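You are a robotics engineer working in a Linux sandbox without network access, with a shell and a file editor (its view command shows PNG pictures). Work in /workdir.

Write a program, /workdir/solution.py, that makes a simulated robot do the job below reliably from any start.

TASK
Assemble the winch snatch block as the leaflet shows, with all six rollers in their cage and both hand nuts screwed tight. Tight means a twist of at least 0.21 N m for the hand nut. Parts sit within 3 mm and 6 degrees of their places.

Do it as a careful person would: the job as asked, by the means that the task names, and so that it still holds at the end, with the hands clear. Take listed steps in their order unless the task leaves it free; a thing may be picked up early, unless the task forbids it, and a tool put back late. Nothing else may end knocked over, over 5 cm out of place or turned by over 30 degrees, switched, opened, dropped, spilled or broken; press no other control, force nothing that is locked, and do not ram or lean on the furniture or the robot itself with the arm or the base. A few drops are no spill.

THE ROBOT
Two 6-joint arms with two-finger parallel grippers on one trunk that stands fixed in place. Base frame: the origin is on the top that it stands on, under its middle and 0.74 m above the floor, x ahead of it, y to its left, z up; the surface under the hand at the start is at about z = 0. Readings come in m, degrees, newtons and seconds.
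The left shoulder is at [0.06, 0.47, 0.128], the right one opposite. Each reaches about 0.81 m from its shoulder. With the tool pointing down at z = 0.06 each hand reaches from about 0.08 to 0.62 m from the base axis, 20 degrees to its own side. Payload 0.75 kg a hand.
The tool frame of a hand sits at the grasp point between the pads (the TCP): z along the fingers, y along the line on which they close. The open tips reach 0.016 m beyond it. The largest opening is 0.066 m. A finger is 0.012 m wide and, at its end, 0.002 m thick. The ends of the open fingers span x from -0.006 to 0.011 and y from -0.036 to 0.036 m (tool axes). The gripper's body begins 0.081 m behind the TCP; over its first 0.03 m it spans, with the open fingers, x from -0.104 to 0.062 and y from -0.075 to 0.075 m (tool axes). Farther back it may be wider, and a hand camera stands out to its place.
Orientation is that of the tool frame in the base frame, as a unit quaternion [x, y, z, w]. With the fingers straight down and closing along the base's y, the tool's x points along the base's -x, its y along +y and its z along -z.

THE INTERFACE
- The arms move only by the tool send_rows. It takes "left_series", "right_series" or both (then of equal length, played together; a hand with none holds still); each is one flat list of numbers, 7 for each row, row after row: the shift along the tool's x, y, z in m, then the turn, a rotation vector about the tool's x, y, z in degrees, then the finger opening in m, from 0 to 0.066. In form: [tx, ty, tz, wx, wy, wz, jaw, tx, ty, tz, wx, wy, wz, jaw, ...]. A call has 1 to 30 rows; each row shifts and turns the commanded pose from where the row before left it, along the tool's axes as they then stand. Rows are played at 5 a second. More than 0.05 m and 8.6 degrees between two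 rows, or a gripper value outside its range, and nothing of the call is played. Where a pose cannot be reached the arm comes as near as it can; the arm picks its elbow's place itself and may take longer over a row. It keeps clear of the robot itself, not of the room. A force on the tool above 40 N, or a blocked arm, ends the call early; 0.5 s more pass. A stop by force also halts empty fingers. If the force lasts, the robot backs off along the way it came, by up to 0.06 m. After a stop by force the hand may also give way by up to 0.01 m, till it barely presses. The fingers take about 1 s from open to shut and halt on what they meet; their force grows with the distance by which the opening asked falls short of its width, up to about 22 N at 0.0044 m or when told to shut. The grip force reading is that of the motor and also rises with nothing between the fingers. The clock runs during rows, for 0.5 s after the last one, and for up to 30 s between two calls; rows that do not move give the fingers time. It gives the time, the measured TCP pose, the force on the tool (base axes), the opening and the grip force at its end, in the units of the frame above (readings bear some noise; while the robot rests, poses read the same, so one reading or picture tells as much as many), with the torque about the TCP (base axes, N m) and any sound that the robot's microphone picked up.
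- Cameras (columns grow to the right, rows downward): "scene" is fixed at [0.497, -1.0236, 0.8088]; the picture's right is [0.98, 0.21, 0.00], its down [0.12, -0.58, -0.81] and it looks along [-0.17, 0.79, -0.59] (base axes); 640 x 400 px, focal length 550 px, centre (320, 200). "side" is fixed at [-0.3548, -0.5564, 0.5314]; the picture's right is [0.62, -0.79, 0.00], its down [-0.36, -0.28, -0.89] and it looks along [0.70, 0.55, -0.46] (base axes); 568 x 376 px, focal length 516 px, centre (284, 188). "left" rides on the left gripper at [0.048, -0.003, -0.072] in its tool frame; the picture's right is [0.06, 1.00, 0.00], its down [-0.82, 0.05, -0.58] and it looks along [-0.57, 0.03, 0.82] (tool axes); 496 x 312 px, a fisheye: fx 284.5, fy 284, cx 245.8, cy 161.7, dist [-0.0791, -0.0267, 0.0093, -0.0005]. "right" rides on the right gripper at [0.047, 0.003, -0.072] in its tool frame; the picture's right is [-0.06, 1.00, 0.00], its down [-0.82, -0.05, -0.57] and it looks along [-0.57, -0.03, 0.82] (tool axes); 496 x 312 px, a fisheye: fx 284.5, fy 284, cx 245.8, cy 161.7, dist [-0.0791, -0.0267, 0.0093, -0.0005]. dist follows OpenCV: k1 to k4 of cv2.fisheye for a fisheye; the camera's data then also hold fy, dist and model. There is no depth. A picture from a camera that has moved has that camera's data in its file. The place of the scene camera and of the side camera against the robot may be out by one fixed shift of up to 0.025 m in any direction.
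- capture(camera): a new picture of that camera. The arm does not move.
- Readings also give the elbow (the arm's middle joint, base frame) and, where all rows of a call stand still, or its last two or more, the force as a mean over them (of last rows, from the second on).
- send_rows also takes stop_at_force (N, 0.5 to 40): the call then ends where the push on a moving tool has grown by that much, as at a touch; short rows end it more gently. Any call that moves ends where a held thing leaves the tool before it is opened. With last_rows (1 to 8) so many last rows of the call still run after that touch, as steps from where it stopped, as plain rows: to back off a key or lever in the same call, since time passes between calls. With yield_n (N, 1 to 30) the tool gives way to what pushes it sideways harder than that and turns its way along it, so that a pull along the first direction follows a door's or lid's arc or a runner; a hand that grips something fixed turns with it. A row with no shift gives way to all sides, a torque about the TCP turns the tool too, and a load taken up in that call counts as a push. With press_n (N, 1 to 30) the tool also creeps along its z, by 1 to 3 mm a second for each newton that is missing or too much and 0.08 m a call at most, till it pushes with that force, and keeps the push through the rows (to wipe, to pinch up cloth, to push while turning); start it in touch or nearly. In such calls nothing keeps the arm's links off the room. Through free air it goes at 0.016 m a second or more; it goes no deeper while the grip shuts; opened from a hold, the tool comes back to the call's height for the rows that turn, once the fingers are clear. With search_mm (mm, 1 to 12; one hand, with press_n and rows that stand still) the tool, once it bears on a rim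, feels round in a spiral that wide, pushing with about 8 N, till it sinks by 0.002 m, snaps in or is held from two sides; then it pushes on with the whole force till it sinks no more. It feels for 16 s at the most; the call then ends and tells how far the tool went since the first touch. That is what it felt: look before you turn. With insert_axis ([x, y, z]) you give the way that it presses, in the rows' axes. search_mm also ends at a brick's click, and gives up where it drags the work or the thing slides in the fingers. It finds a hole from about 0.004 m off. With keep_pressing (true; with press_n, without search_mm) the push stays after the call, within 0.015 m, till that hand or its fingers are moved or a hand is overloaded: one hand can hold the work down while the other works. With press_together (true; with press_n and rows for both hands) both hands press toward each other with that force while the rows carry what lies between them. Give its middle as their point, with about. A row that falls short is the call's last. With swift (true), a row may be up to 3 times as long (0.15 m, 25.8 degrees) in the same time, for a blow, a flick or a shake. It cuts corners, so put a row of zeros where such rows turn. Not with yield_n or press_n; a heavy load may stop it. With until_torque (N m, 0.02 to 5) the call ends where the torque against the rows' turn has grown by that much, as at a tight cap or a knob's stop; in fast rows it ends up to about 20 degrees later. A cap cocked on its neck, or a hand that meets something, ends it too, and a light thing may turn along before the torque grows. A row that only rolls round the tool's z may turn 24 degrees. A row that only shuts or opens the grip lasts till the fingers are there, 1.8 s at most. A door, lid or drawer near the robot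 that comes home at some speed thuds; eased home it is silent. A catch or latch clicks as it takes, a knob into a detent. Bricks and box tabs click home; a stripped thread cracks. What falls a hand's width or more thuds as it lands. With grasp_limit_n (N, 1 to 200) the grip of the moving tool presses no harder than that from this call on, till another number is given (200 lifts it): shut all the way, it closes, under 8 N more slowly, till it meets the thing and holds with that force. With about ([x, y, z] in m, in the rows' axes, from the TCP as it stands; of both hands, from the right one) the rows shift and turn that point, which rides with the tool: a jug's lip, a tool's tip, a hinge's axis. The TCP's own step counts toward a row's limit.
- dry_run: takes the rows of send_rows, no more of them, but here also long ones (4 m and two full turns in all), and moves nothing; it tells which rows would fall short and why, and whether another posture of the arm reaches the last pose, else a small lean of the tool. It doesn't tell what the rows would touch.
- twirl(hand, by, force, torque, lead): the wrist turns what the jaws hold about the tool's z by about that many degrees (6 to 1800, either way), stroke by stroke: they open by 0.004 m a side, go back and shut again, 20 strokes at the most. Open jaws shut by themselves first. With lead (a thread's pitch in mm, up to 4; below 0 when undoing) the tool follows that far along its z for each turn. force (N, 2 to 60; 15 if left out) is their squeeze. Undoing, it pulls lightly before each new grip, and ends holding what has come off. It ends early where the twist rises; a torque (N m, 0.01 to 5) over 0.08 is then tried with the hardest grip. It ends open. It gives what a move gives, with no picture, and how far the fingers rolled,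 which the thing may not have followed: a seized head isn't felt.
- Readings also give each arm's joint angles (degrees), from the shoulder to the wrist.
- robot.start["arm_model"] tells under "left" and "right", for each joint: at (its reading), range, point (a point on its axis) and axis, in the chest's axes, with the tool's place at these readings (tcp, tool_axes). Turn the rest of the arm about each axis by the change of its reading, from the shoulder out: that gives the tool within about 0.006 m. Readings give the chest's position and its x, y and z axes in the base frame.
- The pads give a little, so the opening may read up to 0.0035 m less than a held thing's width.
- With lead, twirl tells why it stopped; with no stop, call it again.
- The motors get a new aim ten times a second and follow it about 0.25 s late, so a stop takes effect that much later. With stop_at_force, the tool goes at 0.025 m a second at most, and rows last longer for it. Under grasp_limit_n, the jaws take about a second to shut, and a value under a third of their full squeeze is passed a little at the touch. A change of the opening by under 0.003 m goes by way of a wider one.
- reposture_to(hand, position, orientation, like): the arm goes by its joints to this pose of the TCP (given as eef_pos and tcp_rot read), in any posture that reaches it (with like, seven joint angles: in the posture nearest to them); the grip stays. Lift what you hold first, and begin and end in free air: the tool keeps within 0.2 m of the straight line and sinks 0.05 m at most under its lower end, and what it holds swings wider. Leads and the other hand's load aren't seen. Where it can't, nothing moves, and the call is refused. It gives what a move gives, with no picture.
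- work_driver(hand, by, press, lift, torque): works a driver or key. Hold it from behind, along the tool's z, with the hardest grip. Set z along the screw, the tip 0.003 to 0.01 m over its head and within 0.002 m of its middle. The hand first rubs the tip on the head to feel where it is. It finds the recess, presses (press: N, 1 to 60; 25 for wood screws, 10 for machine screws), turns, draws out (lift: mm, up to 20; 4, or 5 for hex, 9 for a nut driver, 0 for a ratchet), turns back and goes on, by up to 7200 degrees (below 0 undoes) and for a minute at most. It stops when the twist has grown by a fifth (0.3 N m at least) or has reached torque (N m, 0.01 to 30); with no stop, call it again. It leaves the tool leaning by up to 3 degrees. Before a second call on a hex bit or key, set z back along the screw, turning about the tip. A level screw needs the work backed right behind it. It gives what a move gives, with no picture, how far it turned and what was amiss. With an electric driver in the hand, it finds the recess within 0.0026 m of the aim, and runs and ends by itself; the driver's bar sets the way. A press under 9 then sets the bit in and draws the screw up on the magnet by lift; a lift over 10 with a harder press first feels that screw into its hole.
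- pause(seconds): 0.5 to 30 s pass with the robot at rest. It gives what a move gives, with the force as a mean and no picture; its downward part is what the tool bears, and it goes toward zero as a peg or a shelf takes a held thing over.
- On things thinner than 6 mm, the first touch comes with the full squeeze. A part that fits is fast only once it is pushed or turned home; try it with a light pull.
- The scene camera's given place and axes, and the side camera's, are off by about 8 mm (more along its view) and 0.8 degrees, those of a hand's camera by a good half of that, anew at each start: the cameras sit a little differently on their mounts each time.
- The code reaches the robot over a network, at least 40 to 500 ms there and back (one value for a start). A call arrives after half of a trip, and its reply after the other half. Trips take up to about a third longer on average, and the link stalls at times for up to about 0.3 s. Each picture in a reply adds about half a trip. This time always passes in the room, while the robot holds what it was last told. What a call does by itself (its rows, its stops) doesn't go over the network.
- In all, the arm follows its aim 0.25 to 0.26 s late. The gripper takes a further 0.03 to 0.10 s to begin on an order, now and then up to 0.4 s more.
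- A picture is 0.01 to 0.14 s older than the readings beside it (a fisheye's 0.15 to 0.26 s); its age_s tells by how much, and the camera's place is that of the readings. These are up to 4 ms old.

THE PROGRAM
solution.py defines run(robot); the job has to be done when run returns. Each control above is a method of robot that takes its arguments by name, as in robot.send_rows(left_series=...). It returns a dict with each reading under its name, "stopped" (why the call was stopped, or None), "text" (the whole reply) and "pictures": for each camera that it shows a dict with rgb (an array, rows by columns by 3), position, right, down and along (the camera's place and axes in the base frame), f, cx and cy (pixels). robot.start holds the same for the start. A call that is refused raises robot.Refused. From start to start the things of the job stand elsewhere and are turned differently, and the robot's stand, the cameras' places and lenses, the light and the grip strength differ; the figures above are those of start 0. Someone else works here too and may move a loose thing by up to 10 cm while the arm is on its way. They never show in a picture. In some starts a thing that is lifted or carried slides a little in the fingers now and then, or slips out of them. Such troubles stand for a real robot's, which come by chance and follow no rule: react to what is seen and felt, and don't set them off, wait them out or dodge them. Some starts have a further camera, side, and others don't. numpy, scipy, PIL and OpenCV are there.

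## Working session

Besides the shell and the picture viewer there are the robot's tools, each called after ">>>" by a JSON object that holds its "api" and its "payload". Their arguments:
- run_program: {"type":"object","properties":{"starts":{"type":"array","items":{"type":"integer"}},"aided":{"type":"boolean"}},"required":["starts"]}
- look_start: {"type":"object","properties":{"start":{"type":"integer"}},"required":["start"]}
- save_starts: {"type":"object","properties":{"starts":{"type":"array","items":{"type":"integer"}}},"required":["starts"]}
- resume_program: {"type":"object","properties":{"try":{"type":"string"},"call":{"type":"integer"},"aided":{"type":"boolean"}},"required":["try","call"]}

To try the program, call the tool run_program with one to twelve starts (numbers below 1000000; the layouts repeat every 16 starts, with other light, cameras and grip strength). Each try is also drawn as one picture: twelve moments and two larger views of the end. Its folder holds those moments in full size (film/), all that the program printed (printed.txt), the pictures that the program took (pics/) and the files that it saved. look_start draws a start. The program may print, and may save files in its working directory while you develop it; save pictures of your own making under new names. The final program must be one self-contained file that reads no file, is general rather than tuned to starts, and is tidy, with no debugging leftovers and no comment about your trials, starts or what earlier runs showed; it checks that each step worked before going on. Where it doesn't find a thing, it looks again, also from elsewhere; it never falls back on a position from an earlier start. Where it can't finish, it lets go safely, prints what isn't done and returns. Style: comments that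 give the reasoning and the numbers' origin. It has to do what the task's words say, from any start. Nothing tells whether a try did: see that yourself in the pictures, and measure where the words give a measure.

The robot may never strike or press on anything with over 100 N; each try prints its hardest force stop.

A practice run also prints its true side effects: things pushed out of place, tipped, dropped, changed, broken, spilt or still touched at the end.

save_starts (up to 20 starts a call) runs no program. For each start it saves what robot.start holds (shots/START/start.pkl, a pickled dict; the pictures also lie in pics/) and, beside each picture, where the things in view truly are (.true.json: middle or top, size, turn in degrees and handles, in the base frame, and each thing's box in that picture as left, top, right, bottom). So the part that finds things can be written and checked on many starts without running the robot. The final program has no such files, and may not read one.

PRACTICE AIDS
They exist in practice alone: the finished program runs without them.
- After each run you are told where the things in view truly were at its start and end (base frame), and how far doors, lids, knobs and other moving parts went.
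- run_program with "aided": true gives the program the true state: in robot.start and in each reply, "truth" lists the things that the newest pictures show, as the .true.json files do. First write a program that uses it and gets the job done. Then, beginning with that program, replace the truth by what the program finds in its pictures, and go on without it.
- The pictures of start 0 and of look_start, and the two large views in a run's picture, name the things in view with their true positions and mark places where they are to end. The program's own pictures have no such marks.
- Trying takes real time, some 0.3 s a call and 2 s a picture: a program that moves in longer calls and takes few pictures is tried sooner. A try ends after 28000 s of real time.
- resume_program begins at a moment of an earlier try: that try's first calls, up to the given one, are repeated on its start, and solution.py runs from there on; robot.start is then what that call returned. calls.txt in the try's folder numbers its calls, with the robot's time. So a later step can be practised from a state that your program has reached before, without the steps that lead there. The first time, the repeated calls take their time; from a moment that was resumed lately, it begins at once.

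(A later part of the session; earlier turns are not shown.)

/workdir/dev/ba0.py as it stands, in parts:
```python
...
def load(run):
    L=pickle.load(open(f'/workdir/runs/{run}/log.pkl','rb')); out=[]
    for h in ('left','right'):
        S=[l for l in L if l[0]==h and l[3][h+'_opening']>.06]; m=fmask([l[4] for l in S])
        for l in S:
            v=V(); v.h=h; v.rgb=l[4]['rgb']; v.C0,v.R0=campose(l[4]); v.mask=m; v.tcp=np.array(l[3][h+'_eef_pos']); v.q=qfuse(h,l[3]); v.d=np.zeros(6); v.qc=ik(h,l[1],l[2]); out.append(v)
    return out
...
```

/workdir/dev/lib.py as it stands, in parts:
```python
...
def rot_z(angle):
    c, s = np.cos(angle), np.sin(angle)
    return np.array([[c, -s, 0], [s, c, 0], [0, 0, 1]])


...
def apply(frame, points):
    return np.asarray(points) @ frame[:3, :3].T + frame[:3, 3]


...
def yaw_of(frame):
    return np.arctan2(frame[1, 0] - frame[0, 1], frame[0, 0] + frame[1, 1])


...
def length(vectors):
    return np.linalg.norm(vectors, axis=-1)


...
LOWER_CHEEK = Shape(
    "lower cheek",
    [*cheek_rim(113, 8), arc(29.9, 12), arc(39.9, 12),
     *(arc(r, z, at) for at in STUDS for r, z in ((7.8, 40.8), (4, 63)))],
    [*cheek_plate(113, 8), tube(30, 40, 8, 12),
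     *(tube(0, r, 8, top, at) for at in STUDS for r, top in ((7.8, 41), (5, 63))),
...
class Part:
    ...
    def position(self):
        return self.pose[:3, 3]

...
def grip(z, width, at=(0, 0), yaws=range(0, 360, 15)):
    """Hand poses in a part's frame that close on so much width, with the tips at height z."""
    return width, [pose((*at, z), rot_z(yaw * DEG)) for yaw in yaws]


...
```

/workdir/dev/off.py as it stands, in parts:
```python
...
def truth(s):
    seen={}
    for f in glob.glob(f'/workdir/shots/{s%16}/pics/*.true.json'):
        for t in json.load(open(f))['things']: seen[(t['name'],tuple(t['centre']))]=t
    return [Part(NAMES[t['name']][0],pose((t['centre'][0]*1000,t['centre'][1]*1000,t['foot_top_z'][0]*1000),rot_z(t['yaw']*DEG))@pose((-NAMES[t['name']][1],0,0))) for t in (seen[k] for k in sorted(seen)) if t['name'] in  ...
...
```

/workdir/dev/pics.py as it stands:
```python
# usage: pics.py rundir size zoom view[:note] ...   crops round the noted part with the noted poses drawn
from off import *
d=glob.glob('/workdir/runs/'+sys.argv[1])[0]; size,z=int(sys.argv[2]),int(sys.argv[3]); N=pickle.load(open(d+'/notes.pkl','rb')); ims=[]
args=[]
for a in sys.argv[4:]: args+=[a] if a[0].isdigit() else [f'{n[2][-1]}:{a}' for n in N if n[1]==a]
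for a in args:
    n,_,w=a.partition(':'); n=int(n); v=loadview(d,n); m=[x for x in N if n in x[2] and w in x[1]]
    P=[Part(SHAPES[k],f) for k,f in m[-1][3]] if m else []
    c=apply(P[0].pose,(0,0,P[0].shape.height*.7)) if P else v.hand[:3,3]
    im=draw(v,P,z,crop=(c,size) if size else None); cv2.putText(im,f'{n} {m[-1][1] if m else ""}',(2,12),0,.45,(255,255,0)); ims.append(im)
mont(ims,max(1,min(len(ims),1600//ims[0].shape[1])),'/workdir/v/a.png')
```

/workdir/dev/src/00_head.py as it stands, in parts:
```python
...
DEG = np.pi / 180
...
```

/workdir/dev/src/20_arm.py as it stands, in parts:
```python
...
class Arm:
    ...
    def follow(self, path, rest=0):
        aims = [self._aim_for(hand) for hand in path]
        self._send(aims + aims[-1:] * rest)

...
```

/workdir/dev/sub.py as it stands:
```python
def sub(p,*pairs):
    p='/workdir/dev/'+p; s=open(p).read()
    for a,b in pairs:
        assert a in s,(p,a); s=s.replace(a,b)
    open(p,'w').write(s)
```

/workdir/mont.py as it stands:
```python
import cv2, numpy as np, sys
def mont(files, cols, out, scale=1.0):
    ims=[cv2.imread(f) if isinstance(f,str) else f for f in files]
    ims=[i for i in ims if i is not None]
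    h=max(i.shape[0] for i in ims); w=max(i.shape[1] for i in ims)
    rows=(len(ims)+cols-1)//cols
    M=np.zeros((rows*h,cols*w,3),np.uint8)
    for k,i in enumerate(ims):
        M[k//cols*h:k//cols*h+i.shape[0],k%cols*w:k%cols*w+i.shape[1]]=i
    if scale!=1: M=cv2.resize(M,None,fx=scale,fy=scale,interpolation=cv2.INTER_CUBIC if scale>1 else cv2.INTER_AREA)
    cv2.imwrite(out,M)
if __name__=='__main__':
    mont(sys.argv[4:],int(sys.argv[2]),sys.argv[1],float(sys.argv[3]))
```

>>> {"api": "run_program", "payload": {"starts": [0,2,6,12]}}

```text
start 0: the program ran to its end; ended at 130 s after 60 calls; force stops 0; side effects: block cheek is still touched; picture: runs/011_start0/film.png
truly, at the start (base frame, m): lower cheek middle [0.198, 0.082, 0.031], turned -149.0 degrees; thrust washer middle [0.333, -0.133, 0.014], turned -90.0 degrees; thrust washer middle [0.333, -0.211, 0.014], turned -90.0 degrees; inner race middle [0.492, -0.219, 0.015], turned 173.0 degrees; rope sheave middle [0.303, 0.397, 0.015], turned -90.0 degrees; roller cage middle [0.421, 0.131, 0.01], turned 149.0 degrees; steel roller middle [0.456, -0.124, 0.014], turned -21.0 degrees; steel roller middle [0.321, -0.062, 0.01], turned -143.0 degrees; steel roller middle [0.322, -0.307, 0.014], turned 67.0 degrees; steel roller middle [0.196, -0.268, 0.01], turned -83.0 degrees; steel roller middle [0.222, -0.065, 0.01], turned -144.0 degrees; steel roller middle [0.299, -0.36, 0.01], turned -139.0 degrees; spacer bush middle [0.134, -0.269, 0.015], turned -171.0 degrees; anchor eye middle [0.12, -0.16, 0.008], turned -143.0 degrees; upper cheek middle [0.437, 0.354, 0.024], turned -90.0 degrees; hand nut middle [0.57, -0.202, 0.009], turned 167.0 degrees
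truly, at the end (base frame, m): lower cheek middle [0.197, 0.084, 0.043], turned -147.0 degrees; thrust washer middle [0.333, -0.133, 0.014], turned -90.0 degrees; thrust washer middle [0.333, -0.211, 0.014], turned -90.0 degrees; inner race middle [0.492, -0.219, 0.015], turned 173.0 degrees; rope sheave middle [0.303, 0.397, 0.015], turned -90.0 degrees; roller cage middle [0.421, 0.131, 0.01], turned 149.0 degrees; steel roller middle [0.456, -0.124, 0.014], turned -21.0 degrees; steel roller middle [0.321, -0.062, 0.01], turned -143.0 degrees; steel roller middle [0.322, -0.307, 0.014], turned 67.0 degrees; steel roller middle [0.196, -0.268, 0.01], turned -83.0 degrees; steel roller middle [0.222, -0.065, 0.01], turned -144.0 degrees; steel roller middle [0.299, -0.36, 0.01], turned -139.0 degrees; spacer bush middle [0.134, -0.269, 0.015], turned -171.0 degrees; anchor eye middle [0.12, -0.16, 0.008], turned -143.0 degrees; upper cheek middle [0.437, 0.354, 0.024], turned -90.0 degrees; hand nut middle [0.57, -0.202, 0.009], turned 167.0 degrees
HARNESS CAUGHT <run_path>.Setback: the lower cheek has slipped

start 2: the program ran to its end; ended at 352 s after 173 calls; force stops 0; side effects: none; picture: runs/011_start2/film.png
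truly, at the start (base frame, m): lower cheek middle [0.301, 0.083, 0.031], turned -100.0 degrees; thrust washer middle [0.333, -0.133, 0.014], turned -90.0 degrees; thrust washer middle [0.333, -0.211, 0.014], turned -90.0 degrees; inner race middle [0.43, -0.034, 0.011], turned 90.0 degrees; rope sheave middle [0.291, 0.385, 0.015], turned -89.0 degrees; roller cage middle [0.451, 0.102, 0.01], turned 83.0 degrees; steel roller middle [0.574, -0.237, 0.01], turned -124.0 degrees; steel roller middle [0.485, -0.301, 0.014], turned -4.0 degrees; steel roller middle [0.197, -0.131, 0.01], turned 97.0 degrees; steel roller middle [0.181, 0.055, 0.01], turned 176.0 degrees; steel roller middle [0.228, -0.157, 0.01], turned -6.0 degrees; steel roller middle [0.326, -0.379, 0.01], turned 169.0 degrees; spacer bush middle [0.418, 0.177, 0.015], turned 161.0 degrees; anchor eye middle [0.469, -0.206, 0.012], turned -90.0 degrees; upper cheek middle [0.504, 0.371, 0.024], turned -1.0 degrees; hand nut middle [0.176, -0.276, 0.009], turned -124.0 degrees
truly, at the end (base frame, m): lower cheek middle [0.277, -0.025, 0.031], turned -15.0 degrees; thrust washer middle [0.333, -0.133, 0.014], turned -90.0 degrees; thrust washer middle [0.24, -0.015, 0.01], turned -60.0 degrees; inner race middle [0.43, -0.034, 0.011], turned 90.0 degrees; rope sheave middle [0.291, 0.385, 0.015], turned -89.0 degrees; roller cage middle [0.451, 0.102, 0.01], turned 83.0 degrees; steel roller middle [0.574, -0.237, 0.01], turned -124.0 degrees; steel roller middle [0.485, -0.301, 0.014], turned -4.0 degrees; steel roller middle [0.197, -0.131, 0.01], turned 97.0 degrees; steel roller middle [0.181, 0.055, 0.01], turned 176.0 degrees; steel roller middle [0.228, -0.157, 0.01], turned -6.0 degrees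; steel roller middle [0.326, -0.379, 0.01], turned 169.0 degrees; spacer bush middle [0.418, 0.177, 0.015], turned 161.0 degrees; anchor eye middle [0.469, -0.206, 0.012], turned -90.0 degrees; upper cheek middle [0.504, 0.371, 0.024], turned -1.0 degrees; hand nut middle [0.176, -0.276, 0.009], turned -124.0 degrees
HARNESS CAUGHT <run_path>.Setback: the fingers met something on their way round the sheave

start 6: the program ran to its end; ended at 137 s after 61 calls; force stops 1, the hardest at 40 N; side effects: block cheek is still touched; picture: runs/011_start6/film.png
truly, at the start (base frame, m): lower cheek middle [0.243, 0.03, 0.031], turned 7.0 degrees; thrust washer middle [0.333, -0.133, 0.014], turned -90.0 degrees; thrust washer middle [0.333, -0.211, 0.014], turned -90.0 degrees; inner race middle [0.316, -0.284, 0.015], turned 149.0 degrees; rope sheave middle [0.303, 0.397, 0.015], turned -90.0 degrees; roller cage middle [0.179, 0.202, 0.01], turned 78.0 degrees; steel roller middle [0.471, -0.02, 0.01], turned 91.0 degrees; steel roller middle [0.404, -0.217, 0.014], turned -159.0 degrees; steel roller middle [0.405, -0.156, 0.014], turned -94.0 degrees; steel roller middle [0.176, -0.104, 0.01], turned 25.0 degrees; steel roller middle [0.309, -0.376, 0.01], turned 30.0 degrees; steel roller middle [0.18, -0.248, 0.01], turned 55.0 degrees; spacer bush middle [0.466, 0.135, 0.015], turned 67.0 degrees; anchor eye middle [0.469, -0.206, 0.012], turned -90.0 degrees; upper cheek middle [0.437, 0.354, 0.024], turned -90.0 degrees; hand nut middle [0.417, 0.028, 0.009], turned -165.0 degrees
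truly, at the end (base frame, m): lower cheek middle [0.241, 0.006, 0.037], turned 9.0 degrees; thrust washer middle [0.333, -0.133, 0.014], turned -90.0 degrees; thrust washer middle [0.333, -0.211, 0.014], turned -90.0 degrees; inner race middle [0.316, -0.284, 0.015], turned 149.0 degrees; rope sheave middle [0.303, 0.397, 0.015], turned -90.0 degrees; roller cage middle [0.179, 0.202, 0.01], turned 78.0 degrees; steel roller middle [0.471, -0.02, 0.01], turned 91.0 degrees; steel roller middle [0.404, -0.217, 0.014], turned -159.0 degrees; steel roller middle [0.405, -0.156, 0.014], turned -94.0 degrees; steel roller middle [0.176, -0.104, 0.01], turned 25.0 degrees; steel roller middle [0.309, -0.376, 0.01], turned 30.0 degrees; steel roller middle [0.18, -0.248, 0.01], turned 55.0 degrees; spacer bush middle [0.466, 0.135, 0.015], turned 67.0 degrees; anchor eye middle [0.469, -0.206, 0.012], turned -90.0 degrees; upper cheek middle [0.437, 0.354, 0.024], turned -90.0 degrees; hand nut middle [0.417, 0.028, 0.009], turned -165.0 degrees
HARNESS CAUGHT <run_path>.Setback: the right arm stopped: stopped in row 6 (right hand): the force on the tool passed its limit at 40 N (the readings are from after the stop); the commanded pose is now the measured one

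start 12: the program ran to its end; ended at 0 s after 1 calls; force stops 0; side effects: none; picture: runs/011_start12/film.png
truly, at the start (base frame, m): lower cheek middle [0.394, 0.052, 0.031], turned -100.0 degrees; thrust washer middle [0.333, -0.133, 0.014], turned -90.0 degrees; thrust washer middle [0.333, -0.211, 0.014], turned -90.0 degrees; inner race middle [0.458, -0.191, 0.015], turned -101.0 degrees; rope sheave middle [0.303, 0.397, 0.015], turned -90.0 degrees; roller cage middle [0.197, 0.154, 0.01], turned -126.0 degrees; steel roller middle [0.503, 0.128, 0.01], turned 70.0 degrees; steel roller middle [0.27, -0.095, 0.014], turned 170.0 degrees; steel roller middle [0.502, -0.03, 0.01], turned 131.0 degrees; steel roller middle [0.175, -0.292, 0.01], turned 84.0 degrees; steel roller middle [0.48, -0.361, 0.01], turned -75.0 degrees; steel roller middle [0.462, -0.312, 0.014], turned 28.0 degrees; spacer bush middle [0.196, -0.15, 0.015], turned 115.0 degrees; anchor eye middle [0.568, -0.258, 0.008], turned -84.0 degrees; upper cheek middle [0.437, 0.354, 0.024], turned -90.0 degrees; hand nut middle [0.399, -0.238, 0.013], turned -139.0 degrees
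truly, at the end (base frame, m): lower cheek middle [0.394, 0.052, 0.031], turned -100.0 degrees; thrust washer middle [0.333, -0.133, 0.014], turned -90.0 degrees; thrust washer middle [0.333, -0.211, 0.014], turned -90.0 degrees; inner race middle [0.458, -0.191, 0.015], turned -101.0 degrees; rope sheave middle [0.303, 0.397, 0.015], turned -90.0 degrees; roller cage middle [0.197, 0.154, 0.01], turned -126.0 degrees; steel roller middle [0.503, 0.128, 0.01], turned 70.0 degrees; steel roller middle [0.27, -0.095, 0.014], turned 170.0 degrees; steel roller middle [0.502, -0.03, 0.01], turned 131.0 degrees; steel roller middle [0.175, -0.292, 0.01], turned 84.0 degrees; steel roller middle [0.48, -0.361, 0.01], turned -75.0 degrees; steel roller middle [0.462, -0.312, 0.014], turned 28.0 degrees; spacer bush middle [0.196, -0.15, 0.015], turned 115.0 degrees; anchor eye middle [0.568, -0.258, 0.008], turned -84.0 degrees; upper cheek middle [0.437, 0.354, 0.024], turned -90.0 degrees; hand nut middle [0.399, -0.238, 0.013], turned -139.0 degrees
HARNESS CAUGHT Refused: 0.0661 is not a number from 0 to 0.066
```

```bash
cd /workdir; for s in 0 2 6 12; do echo == $s; grep -E "SHORT|SEATED|!!|Setback" runs/011_start$s/log.txt | sed -E 's/(s0\.[0-9]+) \[[-0-9. ]+\]\[[-0-9. ]+\]/\1/' | cut -c1-130; done
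```

```text
== 0
    raise Setback(f"the {part.shape.name} has slipped")
<run_path>.Setback: the lower cheek has slipped
== 2
c116 SHORT washer 0 24.30
c131 SHORT washer 1 24.35
c154 SHORT washer 2 -0.23
c160 SEATED v43 washer s0.47 [0.7 0.2 9.0][0.4 -0.3 -0.0]
    raise Setback(f"the fingers met something on their way round the {part.shape.name}")
<run_path>.Setback: the fingers met something on their way round the sheave
== 6
c61 !! send_rows stopped in row 6 (right hand): the force on the tool passed its limit at 40 N (the readings are from after the st
    raise Setback(f"the {self.side} arm stopped: "
<run_path>.Setback: the right arm stopped: stopped in row 6 (right hand): the force on the tool passed its limit at 40 N (the read
== 12
```

```bash
cd /workdir; cat > dev/lg.sh <<'E'
#!/bin/bash
# lg.sh RUN from to : compact log between calls
python3 - "$@" <<'P'
import sys,re,glob
f=glob.glob('/workdir/runs/'+sys.argv[1])[0]+'/log.txt'; a,b=int(sys.argv[2]),int(sys.argv[3]); out='';last=''
for l in open(f):
    m=re.match(r'c(\d+) (\S+) (.*)',l)
    if not m or not a<=int(m[1])<=b or m[2]=='found': continue
    if m[2] in('lower','settle') and m[2]==last: out+=' '+m[3]
    else: out+='\n'+l.rstrip()[:170]
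    last=m[2]
print(re.sub(r'(\] -?\d+)\.\d\d',r'\1',out))
P
E
chmod +x dev/lg.sh; dev/lg.sh 011_start0 44 99; dev/lg.sh 011_start6 44 99; dev/lg.sh 011_start2 44 200; ./py dev/pics.py 011_start0 0 1 23 24; cp v/a.png v/b.png; ./py dev/pics.py 011_start6 0 1 24;  cp v/a.png v/c.png; ./py dev/pics.py 011_start2 496 3 36 37 38; python3 -c "
import cv2,numpy as np
R=cv2.imread
cv2.imwrite('v/a.png',np.vstack([np.hstack([R('v/b.png'),R('v/c.png')]),R('v/a.png')]))"
```

```text
c44 STATE stock cpu 42
c44 site [210.0 15.0 0.0][0.0 0.0 -15.0] 7 inf
c44 fetch lower cheek s0.80 [234.7 94.3 0.0][0.1 -0.1 -149.7] left 0 5.39
c47 sighted v21 lower cheek s0.84 [234.1 94.9 0.1][0.2 -0.0 -149.6]
c51 sighted v22 lower cheek s0.78 [234.4 94.3 1.0][0.1 0.2 -149.5]
c52 lower [-0.8 -0.8 -16.7] 0 [-0.9 -0.6 -11.1] -1 [-0.9 -0.4 -6.2] 0 [0.1 0.1 -2.0] 1 [0.3 0.3 0.4] 1
c58 fit v23 lower cheek s0.74 [234.5 94.4 1.0][0.2 0.4 -149.5] inhand [-1.0 0.1 -21.3][-0.3 1.4 -90.1] 15
c60 held v24 lower cheek s0.29 [234.5 100.3 17.6][1.7 0.9 -151.4] inhand [-0.5 2.3 -21.2][-0.2 1.2 -91.8] 16

c44 STATE stock cpu 43
c44 site [210.0 -15.0 0.0][0.0 0.0 -15.0] 3 22.76
c44 fetch lower cheek s0.80 [205.1 23.3 0.1][0.0 -0.1 7.0] right 0 3.25
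c46 sighted v21 lower cheek s0.88 [205.2 23.1 0.2][0.1 -0.2 7.1]
c50 sighted v22 lower cheek s0.81 [205.2 23.3 0.8][0.1 -0.1 7.2]
c51 lower [0.4 -0.3 -19.8] -1 [0.4 0.0 -16.3] 2 [0.1 -0.7 -11.3] 2 [0.1 -0.9 -6.6] 2 [0.2 0.3 -1.0] 1 [0.4 0.8 0.9] 1
c58 fit v23 lower cheek s0.70 [205.3 23.1 0.8][0.1 -0.0 7.3] inhand [0.9 0.4 -21.0][0.6 0.1 -89.8] 15
c60 held v24 lower cheek s0.36 [202.2 17.1 13.9][-2.3 1.2 5.7] inhand [1.4 2.1 -20.9][1.4 0.0 -91.4] 16
c61 !! send_rows stopped in row 6 (right hand): the force on the tool passed its limit at 40 N (the readings are from after the stop); the commanded pose is now the measu

c44 STATE stock cpu 42
c44 site [240.0 -15.0 0.0][0.0 0.0 -15.0] 7 114.63
c44 fetch lower cheek s0.78 [308.3 120.3 -0.5][-0.1 -0.1 -99.7] left 0 5.18
c47 sighted v21 lower cheek s0.86 [308.2 120.6 -0.5][-0.2 -0.1 -99.4]
c51 sighted v22 lower cheek s0.84 [308.1 120.4 0.2][-0.3 -0.2 -99.3]
c52 lower [-1.3 -0.1 -16.1] 0 [-1.3 -0.4 -10.0] -1 [-0.2 -0.5 -5.7] 2 [-0.1 0.5 -0.6] 2 [0.1 -0.0 0.5] 2
c58 fit v23 lower cheek s0.74 [308.1 120.5 -0.0][-0.2 -0.1 -99.5] inhand [-0.2 -0.2 -21.0][-0.5 -0.7 90.0] 15
c60 held v24 lower cheek s0.74 [304.5 128.4 11.0][3.3 1.0 -98.7] inhand [-0.4 -0.7 -21.5][-1.6 -0.4 90.6] 15
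c62 held v25 lower cheek s0.71 [238.9 -11.5 43.5][1.9 0.5 -14.7] inhand [-0.9 -0.9 -21.5][-1.8 0.3 91.1] 15
c66 lower [0.4 -0.5 -5.5] 0 [-0.2 0.3 -2.2] 1 [-0.4 0.6 -1.7] 15
c70 rose [-1.2 -1.6 -6.7] [1.1 -1.6 -6.7]
c73 cheek v26 lower cheek s0.81 [240.3 -16.1 -0.4][0.1 -0.0 -14.9]
c75 cheek v27 lower cheek s0.93 [240.3 -15.9 -0.5][0.0 0.1 -15.1]
c78 cheek v28 lower cheek s0.78 [240.6 -16.3 -0.5][-0.0 -0.0 -15.3]
c81 cheek v29 lower cheek s0.86 [240.3 -16.3 -0.8][-0.1 -0.2 -15.2]
c83 cheek v30 lower cheek s0.86 [240.4 -15.6 -0.5][-0.0 -0.2 -15.1]
c86 cheek v31 lower cheek s0.86 [240.2 -15.9 -0.4][-0.1 -0.2 -15.2]
c86 cheek v31 lower cheek s0.86 [240.2 -16.0 -0.2][-0.0 -0.0 -15.1]
c86 STATE s0 cpu 46
c86 fetch washer s0.90 [334.4 -211.9 12.1][-0.0 0.0 0.0] right 0 3.82
c88 sighted v32 washer s0.93 [334.5 -211.8 11.8][-0.0 0.0 0.0]
c92 sighted v33 washer s0.81 [334.3 -212.5 12.4][0.0 -0.0 0.0]
c93 lower [-0.1 -0.2 -9.5] 0 [-0.0 -0.5 -3.8] 0 [0.6 0.0 0.0] 0
c97 fit v34 washer s0.72 [334.1 -212.1 12.3][-0.0 0.0 0.0] inhand [0.9 0.0 4.2][0.0 0.6 -45.3] 53
c99 held v35 washer s0.57 [333.0 -212.0 41.7][-0.2 0.1 -0.1] inhand [1.0 0.1 4.1][-0.0 0.6 -45.3] 53
c103 held v36 washer s0.60 [240.5 -15.7 69.4][0.0 -0.4 -15.3] inhand [1.0 0.1 4.1][-0.1 0.7 -90.3] 53
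c103 block v36 lower cheek s0.58 [240.5 -16.0 -0.2][-0.0 -0.0 -15.1]
c104 lower [0.2 -0.5 -14.8] 2 [0.2 -0.2 -8.1] 1 [0.4 -0.3 -1.0] 0 [0.4 -0.3 0.7] 1
c108 held v37 washer s0.60 [239.9 -15.8 48.2][0.2 -0.8 -15.3] inhand [1.0 0.2 4.1][-0.3 0.6 -90.4] 53
c108 block v37 lower cheek s0.66 [240.4 -15.9 -0.2][-0.0 -0.0 -15.0]
c109 settle [0.6 0.4 -3.3] 2 [0.6 0.5 -2.4] 0 [0.5 0.6 -2.1] 0 [0.3 0.8 -0.3] -0 [-0.0 0.4 0.1] -1 [-0.1 0.1 -0.5] -1
c115 lower [-0.4 -0.2 -24.8] 3 [-1.0 -1.3 -24.3] 11
c116 SHORT washer 0 24.30
c117 held v38 washer s0.64 [241.4 -14.6 41.2][-0.1 -0.8 -15.3] inhand [1.0 0.2 4.1][-0.5 0.7 -90.4] 53
c119 held v39 washer s0.60 [240.7 -15.7 47.7][-0.9 -0.6 -15.1] inhand [1.0 0.2 4.1][-0.5 0.7 -90.4] 53
c119 block v39 lower cheek s0.49 [239.7 -16.3 -0.2][-0.0 -0.0 -14.9]
c120 settle [-1.3 -1.3 -7.2] -3 [-0.9 -1.1 -9.8] -1 [0.1 0.3 -8.9] -2 [0.3 0.4 -9.1] -3 [0.3 0.5 -9.4] -4 [0.2 0.0 -9.8] -4
c126 lower [-0.2 -1.2 -36.9] 3 [-0.6 -2.1 -35.9] 5 [0.0 -1.0 -31.6] 4 [0.3 -0.1 -28.5] 4 [0.1 -0.4 -26.7] 4 [-0.0 -0.3 -24.3] 6
c131 SHORT washer 1 24.35
c132 held v40 washer s0.55 [239.6 -16.0 41.4][1.0 -1.6 -15.1] inhand [0.9 0.2 4.1][-0.7 0.5 -90.4] 53
c134 held v41 washer s0.62 [239.4 -16.7 47.1][0.3 -1.4 -15.1] inhand [0.9 0.2 4.1][-0.7 0.5 -90.4] 53
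c134 block v41 lower cheek s0.69 [240.1 -15.8 -0.2][-0.0 -0.0 -15.0]
c135 settle [0.5 0.8 -5.2] -7 [-0.1 -0.8 -7.7] -6 [-0.4 -1.2 -8.2] -5 [-0.5 -1.4 -8.6] -4 [-0.5 -0.8 -9.7] -1 [0.2 0.3 -9.4] -1
c141 lower [0.2 0.7 -34.5] 1 [-0.3 -0.4 -34.3] 1 [-0.3 -0.3 -31.8] 1 [-0.6 -0.1 -29.2] 2 [-0.8 -1.0 -28.5] 4 [-0.7 -1.1 -26.4] 4 [-0.2 0.0 -22.9] 4 [-0.2 0.2 -20.8] 4 [0.2 0.0 -18.8] 5 [0.3 -0.2 -16.3] 5 [0.5 -0.1 -11.7] 6 [0.2 -0.1 -7.8] 5 [0.0 -0.4 -3.6] 5 [0.2 0.0 0.2] 5
c154 SHORT washer 2 -0.23
c155 held v42 washer s0.49 [239.9 -15.9 16.8][2.9 -2.5 -14.9] inhand [0.8 0.2 4.2][-0.7 0.3 -90.3] 53
c157 rose [0.6 0.9 -7.9] [1.1 -0.2 -7.9]
c160 block v43 lower cheek s0.67 [240.3 -16.1 -0.2][-0.0 -0.0 -15.1]
c160 SEATED v43 washer s0.47 [241.0 -16.1 8.8][0.3 -0.4 -15.1] [0.7 0.2 9.0][0.4 -0.3 -0.0]
c160 STATE s1 cpu 47
c160 fetch sheave s0.61 [291.6 383.3 1.3][-0.0 -0.0 0.0] left 0 3.39
c163 sighted v44 sheave s0.67 [291.4 383.5 2.5][-0.0 -0.1 0.1]
c167 sighted v45 sheave s0.57 [292.6 383.0 3.5][0.0 -0.1 0.2]
c168 settle [1.4 -1.1 -16.3] 1 [1.4 -1.1 -15.8] -0 [0.8 -0.6 -15.5] -1
c171 lower [-1.1 0.3 -11.6] 5 [-3.2 1.8 -9.3] 6 [-1.6 0.6 -4.4] 6
```

View /workdir/v/a.png

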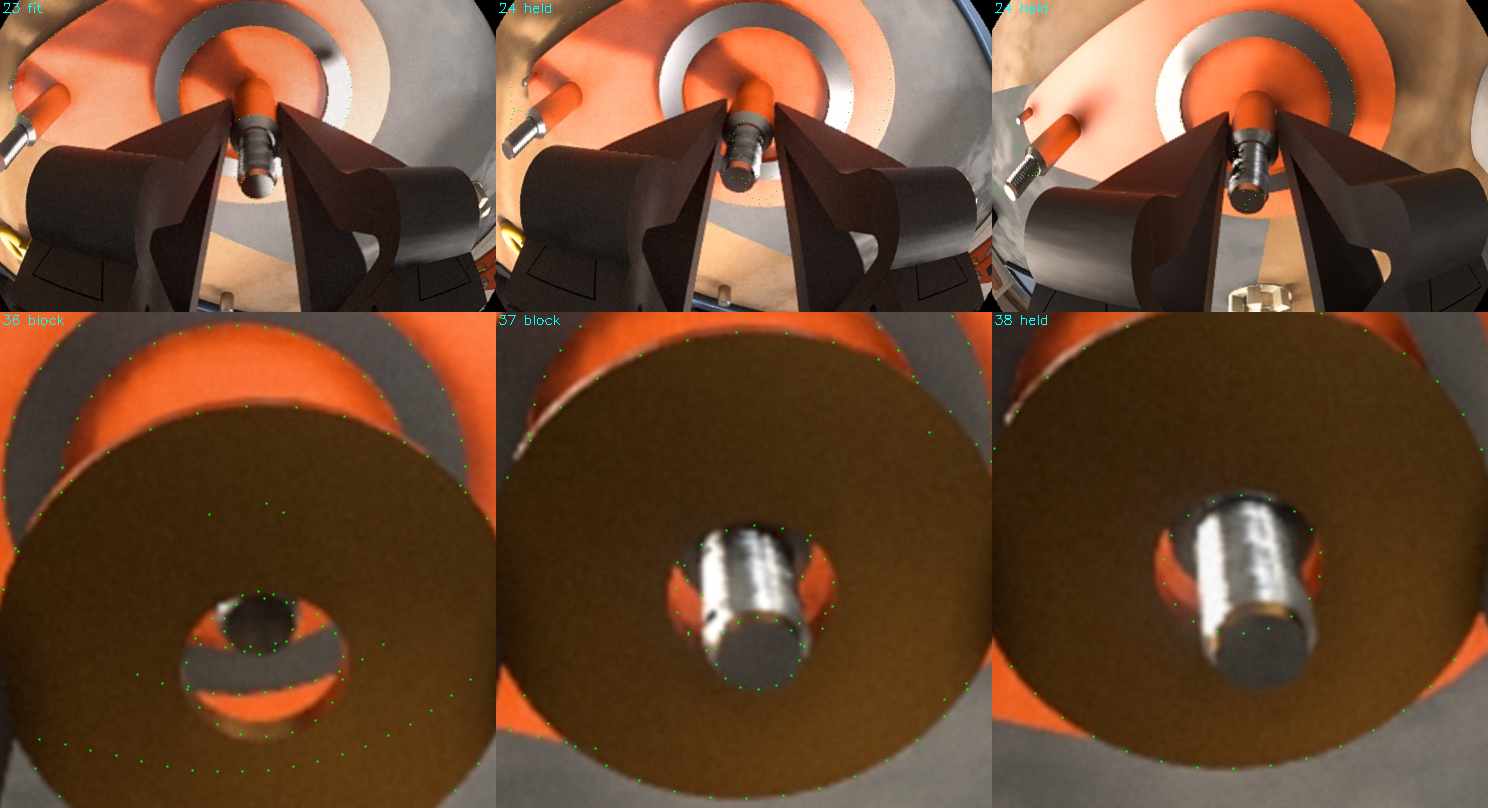

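```bash
cd /workdir; cat > dev/tr.py <<'E'
from off import *
def trace(run):
    f=open(glob.glob('/workdir/runs/'+run)[0]+'/trace.pkl','rb'); L=[]
    try:
        while 1: L.append(pickle.load(f))
    except EOFError: return L
if __name__=='__main__':
    L=trace(sys.argv[1]); R=list(map(int,sys.argv[2:]))
    for p,(c,side,a,q,h,F,o,ld) in zip(L,L[1:]):
        if any(x<=c<=y for x,y in zip(R[::2],R[1::2])):
            f=lambda v,k=2:' '.join(f'{x:{k+3}.{k}f}' for x in v)
            print(c,side[0],'lag',f((a-q)[[0,1,2,4]]/DEG),'| dq',f((q-p[3])[[0,1,2,4]]/DEG),'| d',f((h[:3,3]-p[4][:3,3])@rot_z(q[0]),1),'| F',f(F@rot_z(q[0]),0))
E
./py dev/tr.py 011_start2 100 157 163 174;  ./py dev/tr.py 011_start6 56 62
```

```text
100 r lag -0.10  0.52 -0.25 -0.47 | dq 25.03 15.94 -35.96 20.17 | d 144.1 159.1 54.2 | F  -8  -0  -0
101 r lag -0.06  0.53  0.28 -0.35 | dq -0.04  1.41  0.87 -2.95 | d  5.8 -0.1 -16.6 | F   4  -0   4
102 r lag -0.04  0.22  0.51 -0.51 | dq  0.00  0.11  1.76 -1.62 | d -2.9  0.1 -9.9 | F   4  -1   3
104 r lag -0.12  0.40  0.44 -0.43 | dq  0.07  0.19  0.83 -1.22 | d  0.1  0.2 -5.8 | F   4   0   5
105 r lag -0.11  0.55  0.25 -0.23 | dq -0.03  0.23  0.94 -1.33 | d -0.2 -0.1 -6.7 | F   4  -1   4
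106 r lag -0.18  0.43  0.44 -0.45 | dq  0.04  0.55  0.48 -0.88 | d -0.0  0.2 -7.1 | F   3  -1   4
107 r lag -0.22  0.38  0.38 -0.36 | dq -0.00  0.09  0.18 -0.26 | d -0.1 -0.0 -1.6 | F   3   1   4
109 r lag -0.24  0.36  0.22 -0.27 | dq -0.03  0.04  0.14 -0.08 | d -0.5 -0.1 -1.0 | F   0   1   2
110 r lag -0.26  0.36  0.04 -0.19 | dq -0.03  0.11 -0.01 -0.00 | d -0.1 -0.0 -0.9 | F  -6   0   1
111 r lag -0.28  0.49 -0.24 -0.04 | dq -0.02  0.01  0.04 -0.05 | d -0.1 -0.1 -0.3 | F  -5   1   1
112 r lag -0.34  0.37 -0.41  0.04 | dq  0.03  0.26 -0.08  0.03 | d -0.1 -0.3 -1.8 | F -11   0  -0
113 r lag -0.32  0.41 -0.55  0.15 | dq -0.01  0.12 -0.13  0.01 | d  0.5 -0.1 -0.4 | F -16   1  -2
114 r lag -0.28  0.38 -0.38 -0.10 | dq -0.02  0.09 -0.27  0.29 | d  0.3  0.0  0.6 | F -16   1  -2
115 r lag -0.25  0.40 -0.14 -0.36 | dq -0.02  0.25  0.09 -0.34 | d  0.4 -0.2 -2.6 | F -10   1   1
116 r lag -0.21  0.54  0.32 -0.71 | dq -0.02  0.08 -0.05 -0.29 | d  1.2 -0.2 -0.5 | F   1   1  10
118 r lag -0.02 -1.95 -0.49  0.12 | dq  0.03 -0.11 -1.10  1.98 | d -1.3  0.3  6.5 | F  -2  -0  -7
120 r lag  0.06 -1.89  0.07 -0.24 | dq  0.00 -0.24 -0.26  0.24 | d  0.8 -0.0  3.3 | F   8  -1  -4
121 r lag  0.06 -1.86  0.54 -0.53 | dq  0.08 -0.37  0.11  0.06 | d -0.3  0.3  2.6 | F  16  -1  -2
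122 r lag  0.07 -1.85  0.33 -0.33 | dq  0.04 -0.29  0.68 -0.39 | d -1.8  0.4 -0.9 | F  17   0  -3
123 r lag  0.06 -1.73  0.17 -0.29 | dq  0.02 -0.05  0.04  0.01 | d -0.2  0.1  0.2 | F  10  -1  -4
124 r lag  0.05 -1.61  0.03 -0.27 | dq  0.00 -0.02 -0.03  0.05 | d -0.0 -0.0  0.3 | F   3  -0  -4
125 r lag  0.05 -1.46 -0.15 -0.09 | dq -0.01 -0.05  0.01 -0.11 | d  0.5  0.1  0.4 | F   4  -1  -4
126 r lag -0.00 -1.18  0.22 -0.38 | dq  0.04 -0.04  0.02 -0.34 | d  1.2  0.1  0.2 | F   7  -0  -1
127 r lag -0.01 -1.07  0.63 -0.49 | dq -0.02 -0.03  0.24 -0.63 | d  1.1 -0.0 -1.0 | F  11   0   1
128 r lag -0.04 -1.14  0.68 -0.48 | dq  0.01  0.01  0.84 -0.85 | d -1.3  0.1 -4.3 | F  12   0   0
129 r lag -0.09 -0.96  0.55 -0.43 | dq  0.02 -0.05  0.70 -0.76 | d -0.9 -0.1 -3.1 | F  10  -1   1
130 r lag -0.11 -0.69  0.54 -0.43 | dq -0.01  0.00  0.36 -0.62 | d  0.3 -0.1 -1.8 | F   9  -1   1
131 r lag -0.12 -0.44  0.44 -0.32 | dq -0.01 -0.02  0.51 -0.76 | d  0.0 -0.1 -2.4 | F   6   1   2
133 r lag  0.02 -2.10 -0.37  0.16 | dq -0.01  0.02 -1.20  1.95 | d -0.8 -0.0  5.8 | F  -2   0  -7
135 r lag -0.03 -1.72 -0.63  0.14 | dq  0.02 -0.17 -0.10  0.16 | d  0.2 -0.1  1.9 | F  -3  -1  -7
136 r lag -0.06 -1.54 -0.45  0.04 | dq  0.01  0.00 -0.49  0.23 | d  1.8  0.0  2.4 | F  -4  -0  -6
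137 r lag -0.07 -1.76  0.02 -0.22 | dq -0.02  0.06 -0.21  0.15 | d  0.5 -0.1  0.5 | F   2  -0  -6
138 r lag -0.10 -1.95  0.41 -0.32 | dq  0.02 -0.07  0.04 -0.07 | d  0.2 -0.1  0.4 | F   7   0  -4
139 r lag -0.08 -2.07  0.83 -0.62 | dq -0.02 -0.16  0.05  0.11 | d -0.5 -0.2  1.1 | F  16  -0  -1
140 r lag -0.09 -2.03  0.70 -0.53 | dq  0.03 -0.23  0.45 -0.22 | d -1.3  0.2 -0.3 | F  17  -1  -2
141 r lag -0.07 -1.60  0.43 -0.43 | dq -0.02 -0.15  0.60 -0.71 | d -0.4 -0.2 -1.7 | F  14   0  -0
142 r lag -0.05 -1.21  0.51 -0.49 | dq -0.01 -0.05  0.15 -0.51 | d  1.2  0.0 -0.3 | F  12  -1   0
143 r lag -0.04 -0.98  0.42 -0.37 | dq -0.00 -0.04  0.58 -0.79 | d -0.1 -0.1 -2.5 | F  12  -1   0
144 r lag  0.04 -0.82  0.43 -0.39 | dq -0.06  0.06  0.43 -0.64 | d -0.0 -0.3 -2.6 | F  10   0   1
145 r lag  0.04 -0.56  0.66 -0.51 | dq  0.04 -0.03  0.20 -0.53 | d  0.9  0.1 -0.7 | F   7  -0   2
146 r lag  0.11 -0.46  0.87 -0.62 | dq -0.05  0.02  0.40 -0.63 | d  0.1  0.2 -2.1 | F   6   0   3
147 r lag  0.07 -0.32  0.73 -0.57 | dq  0.07 -0.03  0.76 -0.78 | d -1.3 -0.0 -3.5 | F   6  -0   2
148 r lag  0.11 -0.05  0.66 -0.61 | dq -0.03  0.02  0.40 -0.58 | d -0.1 -0.1 -2.1 | F   5   0   3
149 r lag  0.08  0.29  0.48 -0.52 | dq  0.05 -0.03  0.46 -0.69 | d  0.0  0.4 -2.0 | F   2  -1   3
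150 r lag  0.04  0.56  0.32 -0.37 | dq  0.02  0.05  0.43 -0.74 | d  0.2  0.2 -2.5 | F   4  -1   4
151 r lag -0.03  0.44  0.41 -0.50 | dq  0.04  0.42  0.23 -0.49 | d -0.2  0.2 -4.6 | F   4   0   4
152 r lag -0.04  0.44  0.42 -0.52 | dq -0.03  0.32  0.25 -0.57 | d  0.1 -0.3 -3.9 | F   3   0   4
153 r lag -0.09  0.33  0.57 -0.61 | dq  0.03  0.43  0.12 -0.50 | d  0.3 -0.1 -4.2 | F   2   1   4
154 r lag -0.05  0.40  0.41 -0.47 | dq -0.05  0.19  0.47 -0.71 | d -0.5 -0.1 -3.8 | F   2   0   3
156 r lag  0.16  0.23  0.53 -0.52 | dq -0.22  0.17 -0.11  0.05 | d  0.1 -2.6 -0.9 | F  -4  -1   3
157 r lag -0.06 -1.81 -0.45  0.14 | dq  0.07 -0.44 -0.89  1.90 | d -1.1  0.2  7.9 | F  -1  -1  -6
164 l lag -0.71  1.07  0.42 -0.74 | dq -0.62  3.57  6.40 -11.31 | d  1.7 -3.4 -45.9 | F   1   1   6
165 l lag -0.19  1.28  0.04 -0.13 | dq -0.17  2.51  3.07 -6.03 | d -0.9 -0.4 -24.3 | F   0  -1   5
166 l lag -0.12  1.28 -0.01 -0.08 | dq  0.37  0.93  0.85 -1.77 | d -0.7  1.6 -7.5 | F   0  -1   7
168 l lag -0.25  1.06 -0.31  0.09 | dq  0.22  0.47  0.02 -0.15 | d -0.4  0.7 -2.1 | F  -5  -2   2
169 l lag -0.33  1.22 -0.61  0.12 | dq  0.03  0.16 -0.04 -0.00 | d  0.1  0.0 -0.5 | F  -8   0  -0
170 l lag -0.36  1.35 -0.82  0.20 | dq -0.04  0.18 -0.12 -0.07 | d  0.8 -0.2 -0.3 | F  -8   0  -1
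171 l lag -0.41  1.26 -0.47 -0.06 | dq  0.03  0.95 -0.05 -0.90 | d  2.1  0.1 -3.9 | F  -5  -0   4
172 l lag -0.33  1.31  0.15 -0.39 | dq -0.12  0.57 -0.04 -0.87 | d  2.5 -0.3 -2.3 | F   1   1   5
173 l lag -0.39  1.25  0.25 -0.44 | dq  0.07  0.39  0.80 -1.20 | d -2.0  0.3 -4.9 | F   1   0   5
56 r lag -0.16  0.27  0.84 -0.88 | dq  0.01  0.22 -0.02  0.06 | d -0.5  0.1 -1.9 | F   0   0   5
57 r lag -0.13  0.33  0.71 -0.75 | dq -0.03 -0.06  0.13 -0.13 | d -0.1 -0.8 -0.1 | F   1   2   6
59 r lag -0.01 -3.03 -0.78 -0.19 | dq  0.04  0.01 -2.57  5.02 | d -5.6 -0.3 13.1 | F  -0  -1 -16
61 r lag  0.00  0.00  0.00  0.00 | dq -0.75  0.22 -1.81  8.11 | d -21.9 -6.6  9.7 | F -20  -1 -12
```

```bash
cd /workdir; ./py dev/tr.py 011_start2 56 70; ./py dev/tr.py 011_start0 57 60; cat > /tmp/t7.py <<'E'
from tr import *
L=[]
for r in ('011_start0','011_start2','011_start6'):
    T=trace(r)
    for side in('left','right'):
        S=[t for t in T if t[1]==side]; D=np.array([(t[2]-t[3])/DEG for t in S if not t[7]]); print(r,side,np.percentile(D,10,axis=0),np.percentile(D,90,axis=0))
E
./py /tmp/t7.py
```

```text
56 l lag -0.10  0.90  0.29 -0.36 | dq  0.02  0.02  0.22 -0.23 | d -0.5  0.1 -1.1 | F   2   1   5
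57 l lag -0.03  0.95  0.07 -0.10 | dq -0.07 -0.04  0.22 -0.26 | d -0.4 -0.2 -0.7 | F   4   1   9
59 l lag -0.03 -3.55 -0.89 -0.12 | dq  0.03 -0.33 -1.97  5.32 | d -7.1  1.0 11.5 | F   3  -0 -22
61 l lag  0.00 -0.75  0.05 -0.58 | dq -15.62 15.65 -33.00 16.09 | d 109.3 -109.2 32.6 | F   2   1  -6
63 l lag  0.08 -0.76  0.23 -0.84 | dq -0.01  1.27  2.37 -4.26 | d  2.9 -0.3 -23.7 | F   1   0  -6
64 l lag  0.13 -0.80  0.42 -0.99 | dq -0.04  0.60  0.50 -1.10 | d  0.7 -0.4 -8.0 | F   1  -0  -6
65 l lag  0.20 -0.88  0.39 -0.89 | dq -0.01  0.13  0.30 -0.43 | d -0.1 -0.1 -2.7 | F   3  -1  -7
66 l lag  0.20 -0.76  0.16 -0.79 | dq  0.04  0.15  0.72 -0.87 | d -0.7  0.4 -5.0 | F   2  -1  -7
67 l lag  0.18 -0.77  0.53 -1.14 | dq  0.03  0.41 -0.09 -0.33 | d  0.9  0.3 -3.3 | F  -2   0  -5
68 l lag  0.13 -0.66  0.68 -1.25 | dq  0.04 -0.02  0.13 -0.26 | d  0.3  0.1 -0.5 | F  11  -0   8
69 l lag  0.11 -0.68  0.57 -0.99 | dq  0.01  0.02  0.10 -0.27 | d  0.4 -0.2 -0.7 | F  10  -0   2
70 l lag -0.00 -1.87 -0.53  0.25 | dq  0.01 -0.16 -1.03  1.79 | d -1.1  1.6  6.7 | F   0   0  -6
57 l lag -0.07  0.89  0.27 -0.00 | dq  0.06 -0.02  0.10 -0.24 | d  0.3  0.3 -0.3 | F   3  -0  10
59 l lag -0.01 -2.77 -1.18  0.60 | dq  0.01 -1.25 -1.65  4.69 | d -5.0  0.1 16.5 | F   2  -0 -21
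011_start0 left [-0.48 -1.37 -0.69 -0.33 -0.26 -0.93] [0.2  1.04 0.39 1.09 0.19 0.27]
011_start0 right [-0.25 -2.16 -0.37 -0.31 -0.72 -0.49] [0.19 0.48 1.   0.65 0.22 0.31]
011_start2 left [-0.56 -1.72 -0.49 -0.44 -0.64 -1.09] [0.16 1.28 0.46 0.91 0.14 0.18]
011_start2 right [-0.12 -1.76 -0.54 -0.48 -0.55 -0.17] [0.38 0.66 0.72 0.31 0.15 0.52]
011_start6 left [-0.68 -1.92 -0.53 -0.38 -0.64 -0.88] [ 0.22 -0.58  0.74  1.02  0.26  0.15]
011_start6 right [-0.15 -1.6  -1.03 -0.73 -0.76 -0.34] [0.53 0.88 0.87 0.41 0.59 0.46]
```

```bash
cd /workdir
cat > /tmp/t6.py <<'E'
from off import *
for s in range(16):
    T=truth(s); c=[p for p in T if p.shape is LOWER_CHEEK][0]; P=apply(c.pose,[(0,0,0),(95,0,0),(126,0,0)])[:,:2]
    far=[p for p in T if length(p.position[:2]-(60,470))>572]
    print(s,P[0].round(),round(yaw_of(c.pose)/DEG),'L',length(P-(60,470)).round(),'R',length(P-(60,-470)).round(),'pole',length(P).round(),'x',P[:,0].round(),'ferries',len(far)+1)
E
./py /tmp/t6.py
```

```text
0 [231. 102.] -149 L [406. 426. 437.] R [597. 531. 511.] pole [253. 159. 129.] x [231. 150. 123.] ferries 12
1 [204. 101.] 14 L [397. 419. 431.] R [588. 639. 657.] pole [228. 321. 352.] x [204. 296. 326.] ferries 12
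2 [308. 121.] -100 L [428. 499. 524.] R [641. 549. 519.] pole [331. 293. 286.] x [308. 291. 286.] ferries 11
3 [336. 129.] -91 L [439. 515. 541.] R [659. 574. 546.] pole [360. 336. 333.] x [336. 334. 333.] ferries 11
4 [320. 134.] -90 L [425. 503. 530.] R [658. 572. 544.] pole [347. 322. 320.] x [320. 320. 320.] ferries 11
5 [290. 117.] -165 L [421. 402. 400.] R [630. 579. 565.] pole [312. 218. 188.] x [290. 198. 168.] ferries 13
6 [204.  25.] 7 L [468. 495. 507.] R [516. 560. 577.] pole [206. 301. 332.] x [204. 299. 329.] ferries 11
7 [231.  98.] 172 L [410. 367. 358.] R [593. 586. 587.] pole [250. 176. 156.] x [231. 137. 106.] ferries 12
8 [235. 105.] -1 L [405. 456. 475.] R [601. 633. 647.] pole [257. 346. 375.] x [235. 330. 361.] ferries 12
9 [265.  55.] 57 L [463. 422. 413.] R [564. 657. 688.] pole [270. 344. 370.] x [265. 316. 333.] ferries 10
10 [254. 120.] -107 L [400. 471. 496.] R [621. 527. 496.] pole [281. 229. 218.] x [254. 227. 218.] ferries 13
11 [383.  61.] 90 L [521. 450. 429.] R [622. 704. 732.] pole [388. 414. 426.] x [383. 383. 383.] ferries 12
12 [401.  90.] -100 L [510. 574. 596.] R [656. 568. 540.] pole [411. 384. 380.] x [401. 384. 379.] ferries 12
13 [318.  99.] 2 L [452. 510. 531.] R [624. 672. 690.] pole [333. 425. 456.] x [318. 413. 444.] ferries 12
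14 [357. 127.] 176 L [453. 392. 375.] R [667. 637. 630.] pole [379. 294. 268.] x [357. 262. 231.] ferries 12
15 [319. 148.] -89 L [413. 492. 519.] R [670. 585. 557.] pole [352. 325. 322.] x [319. 321. 322.] ferries 11
```

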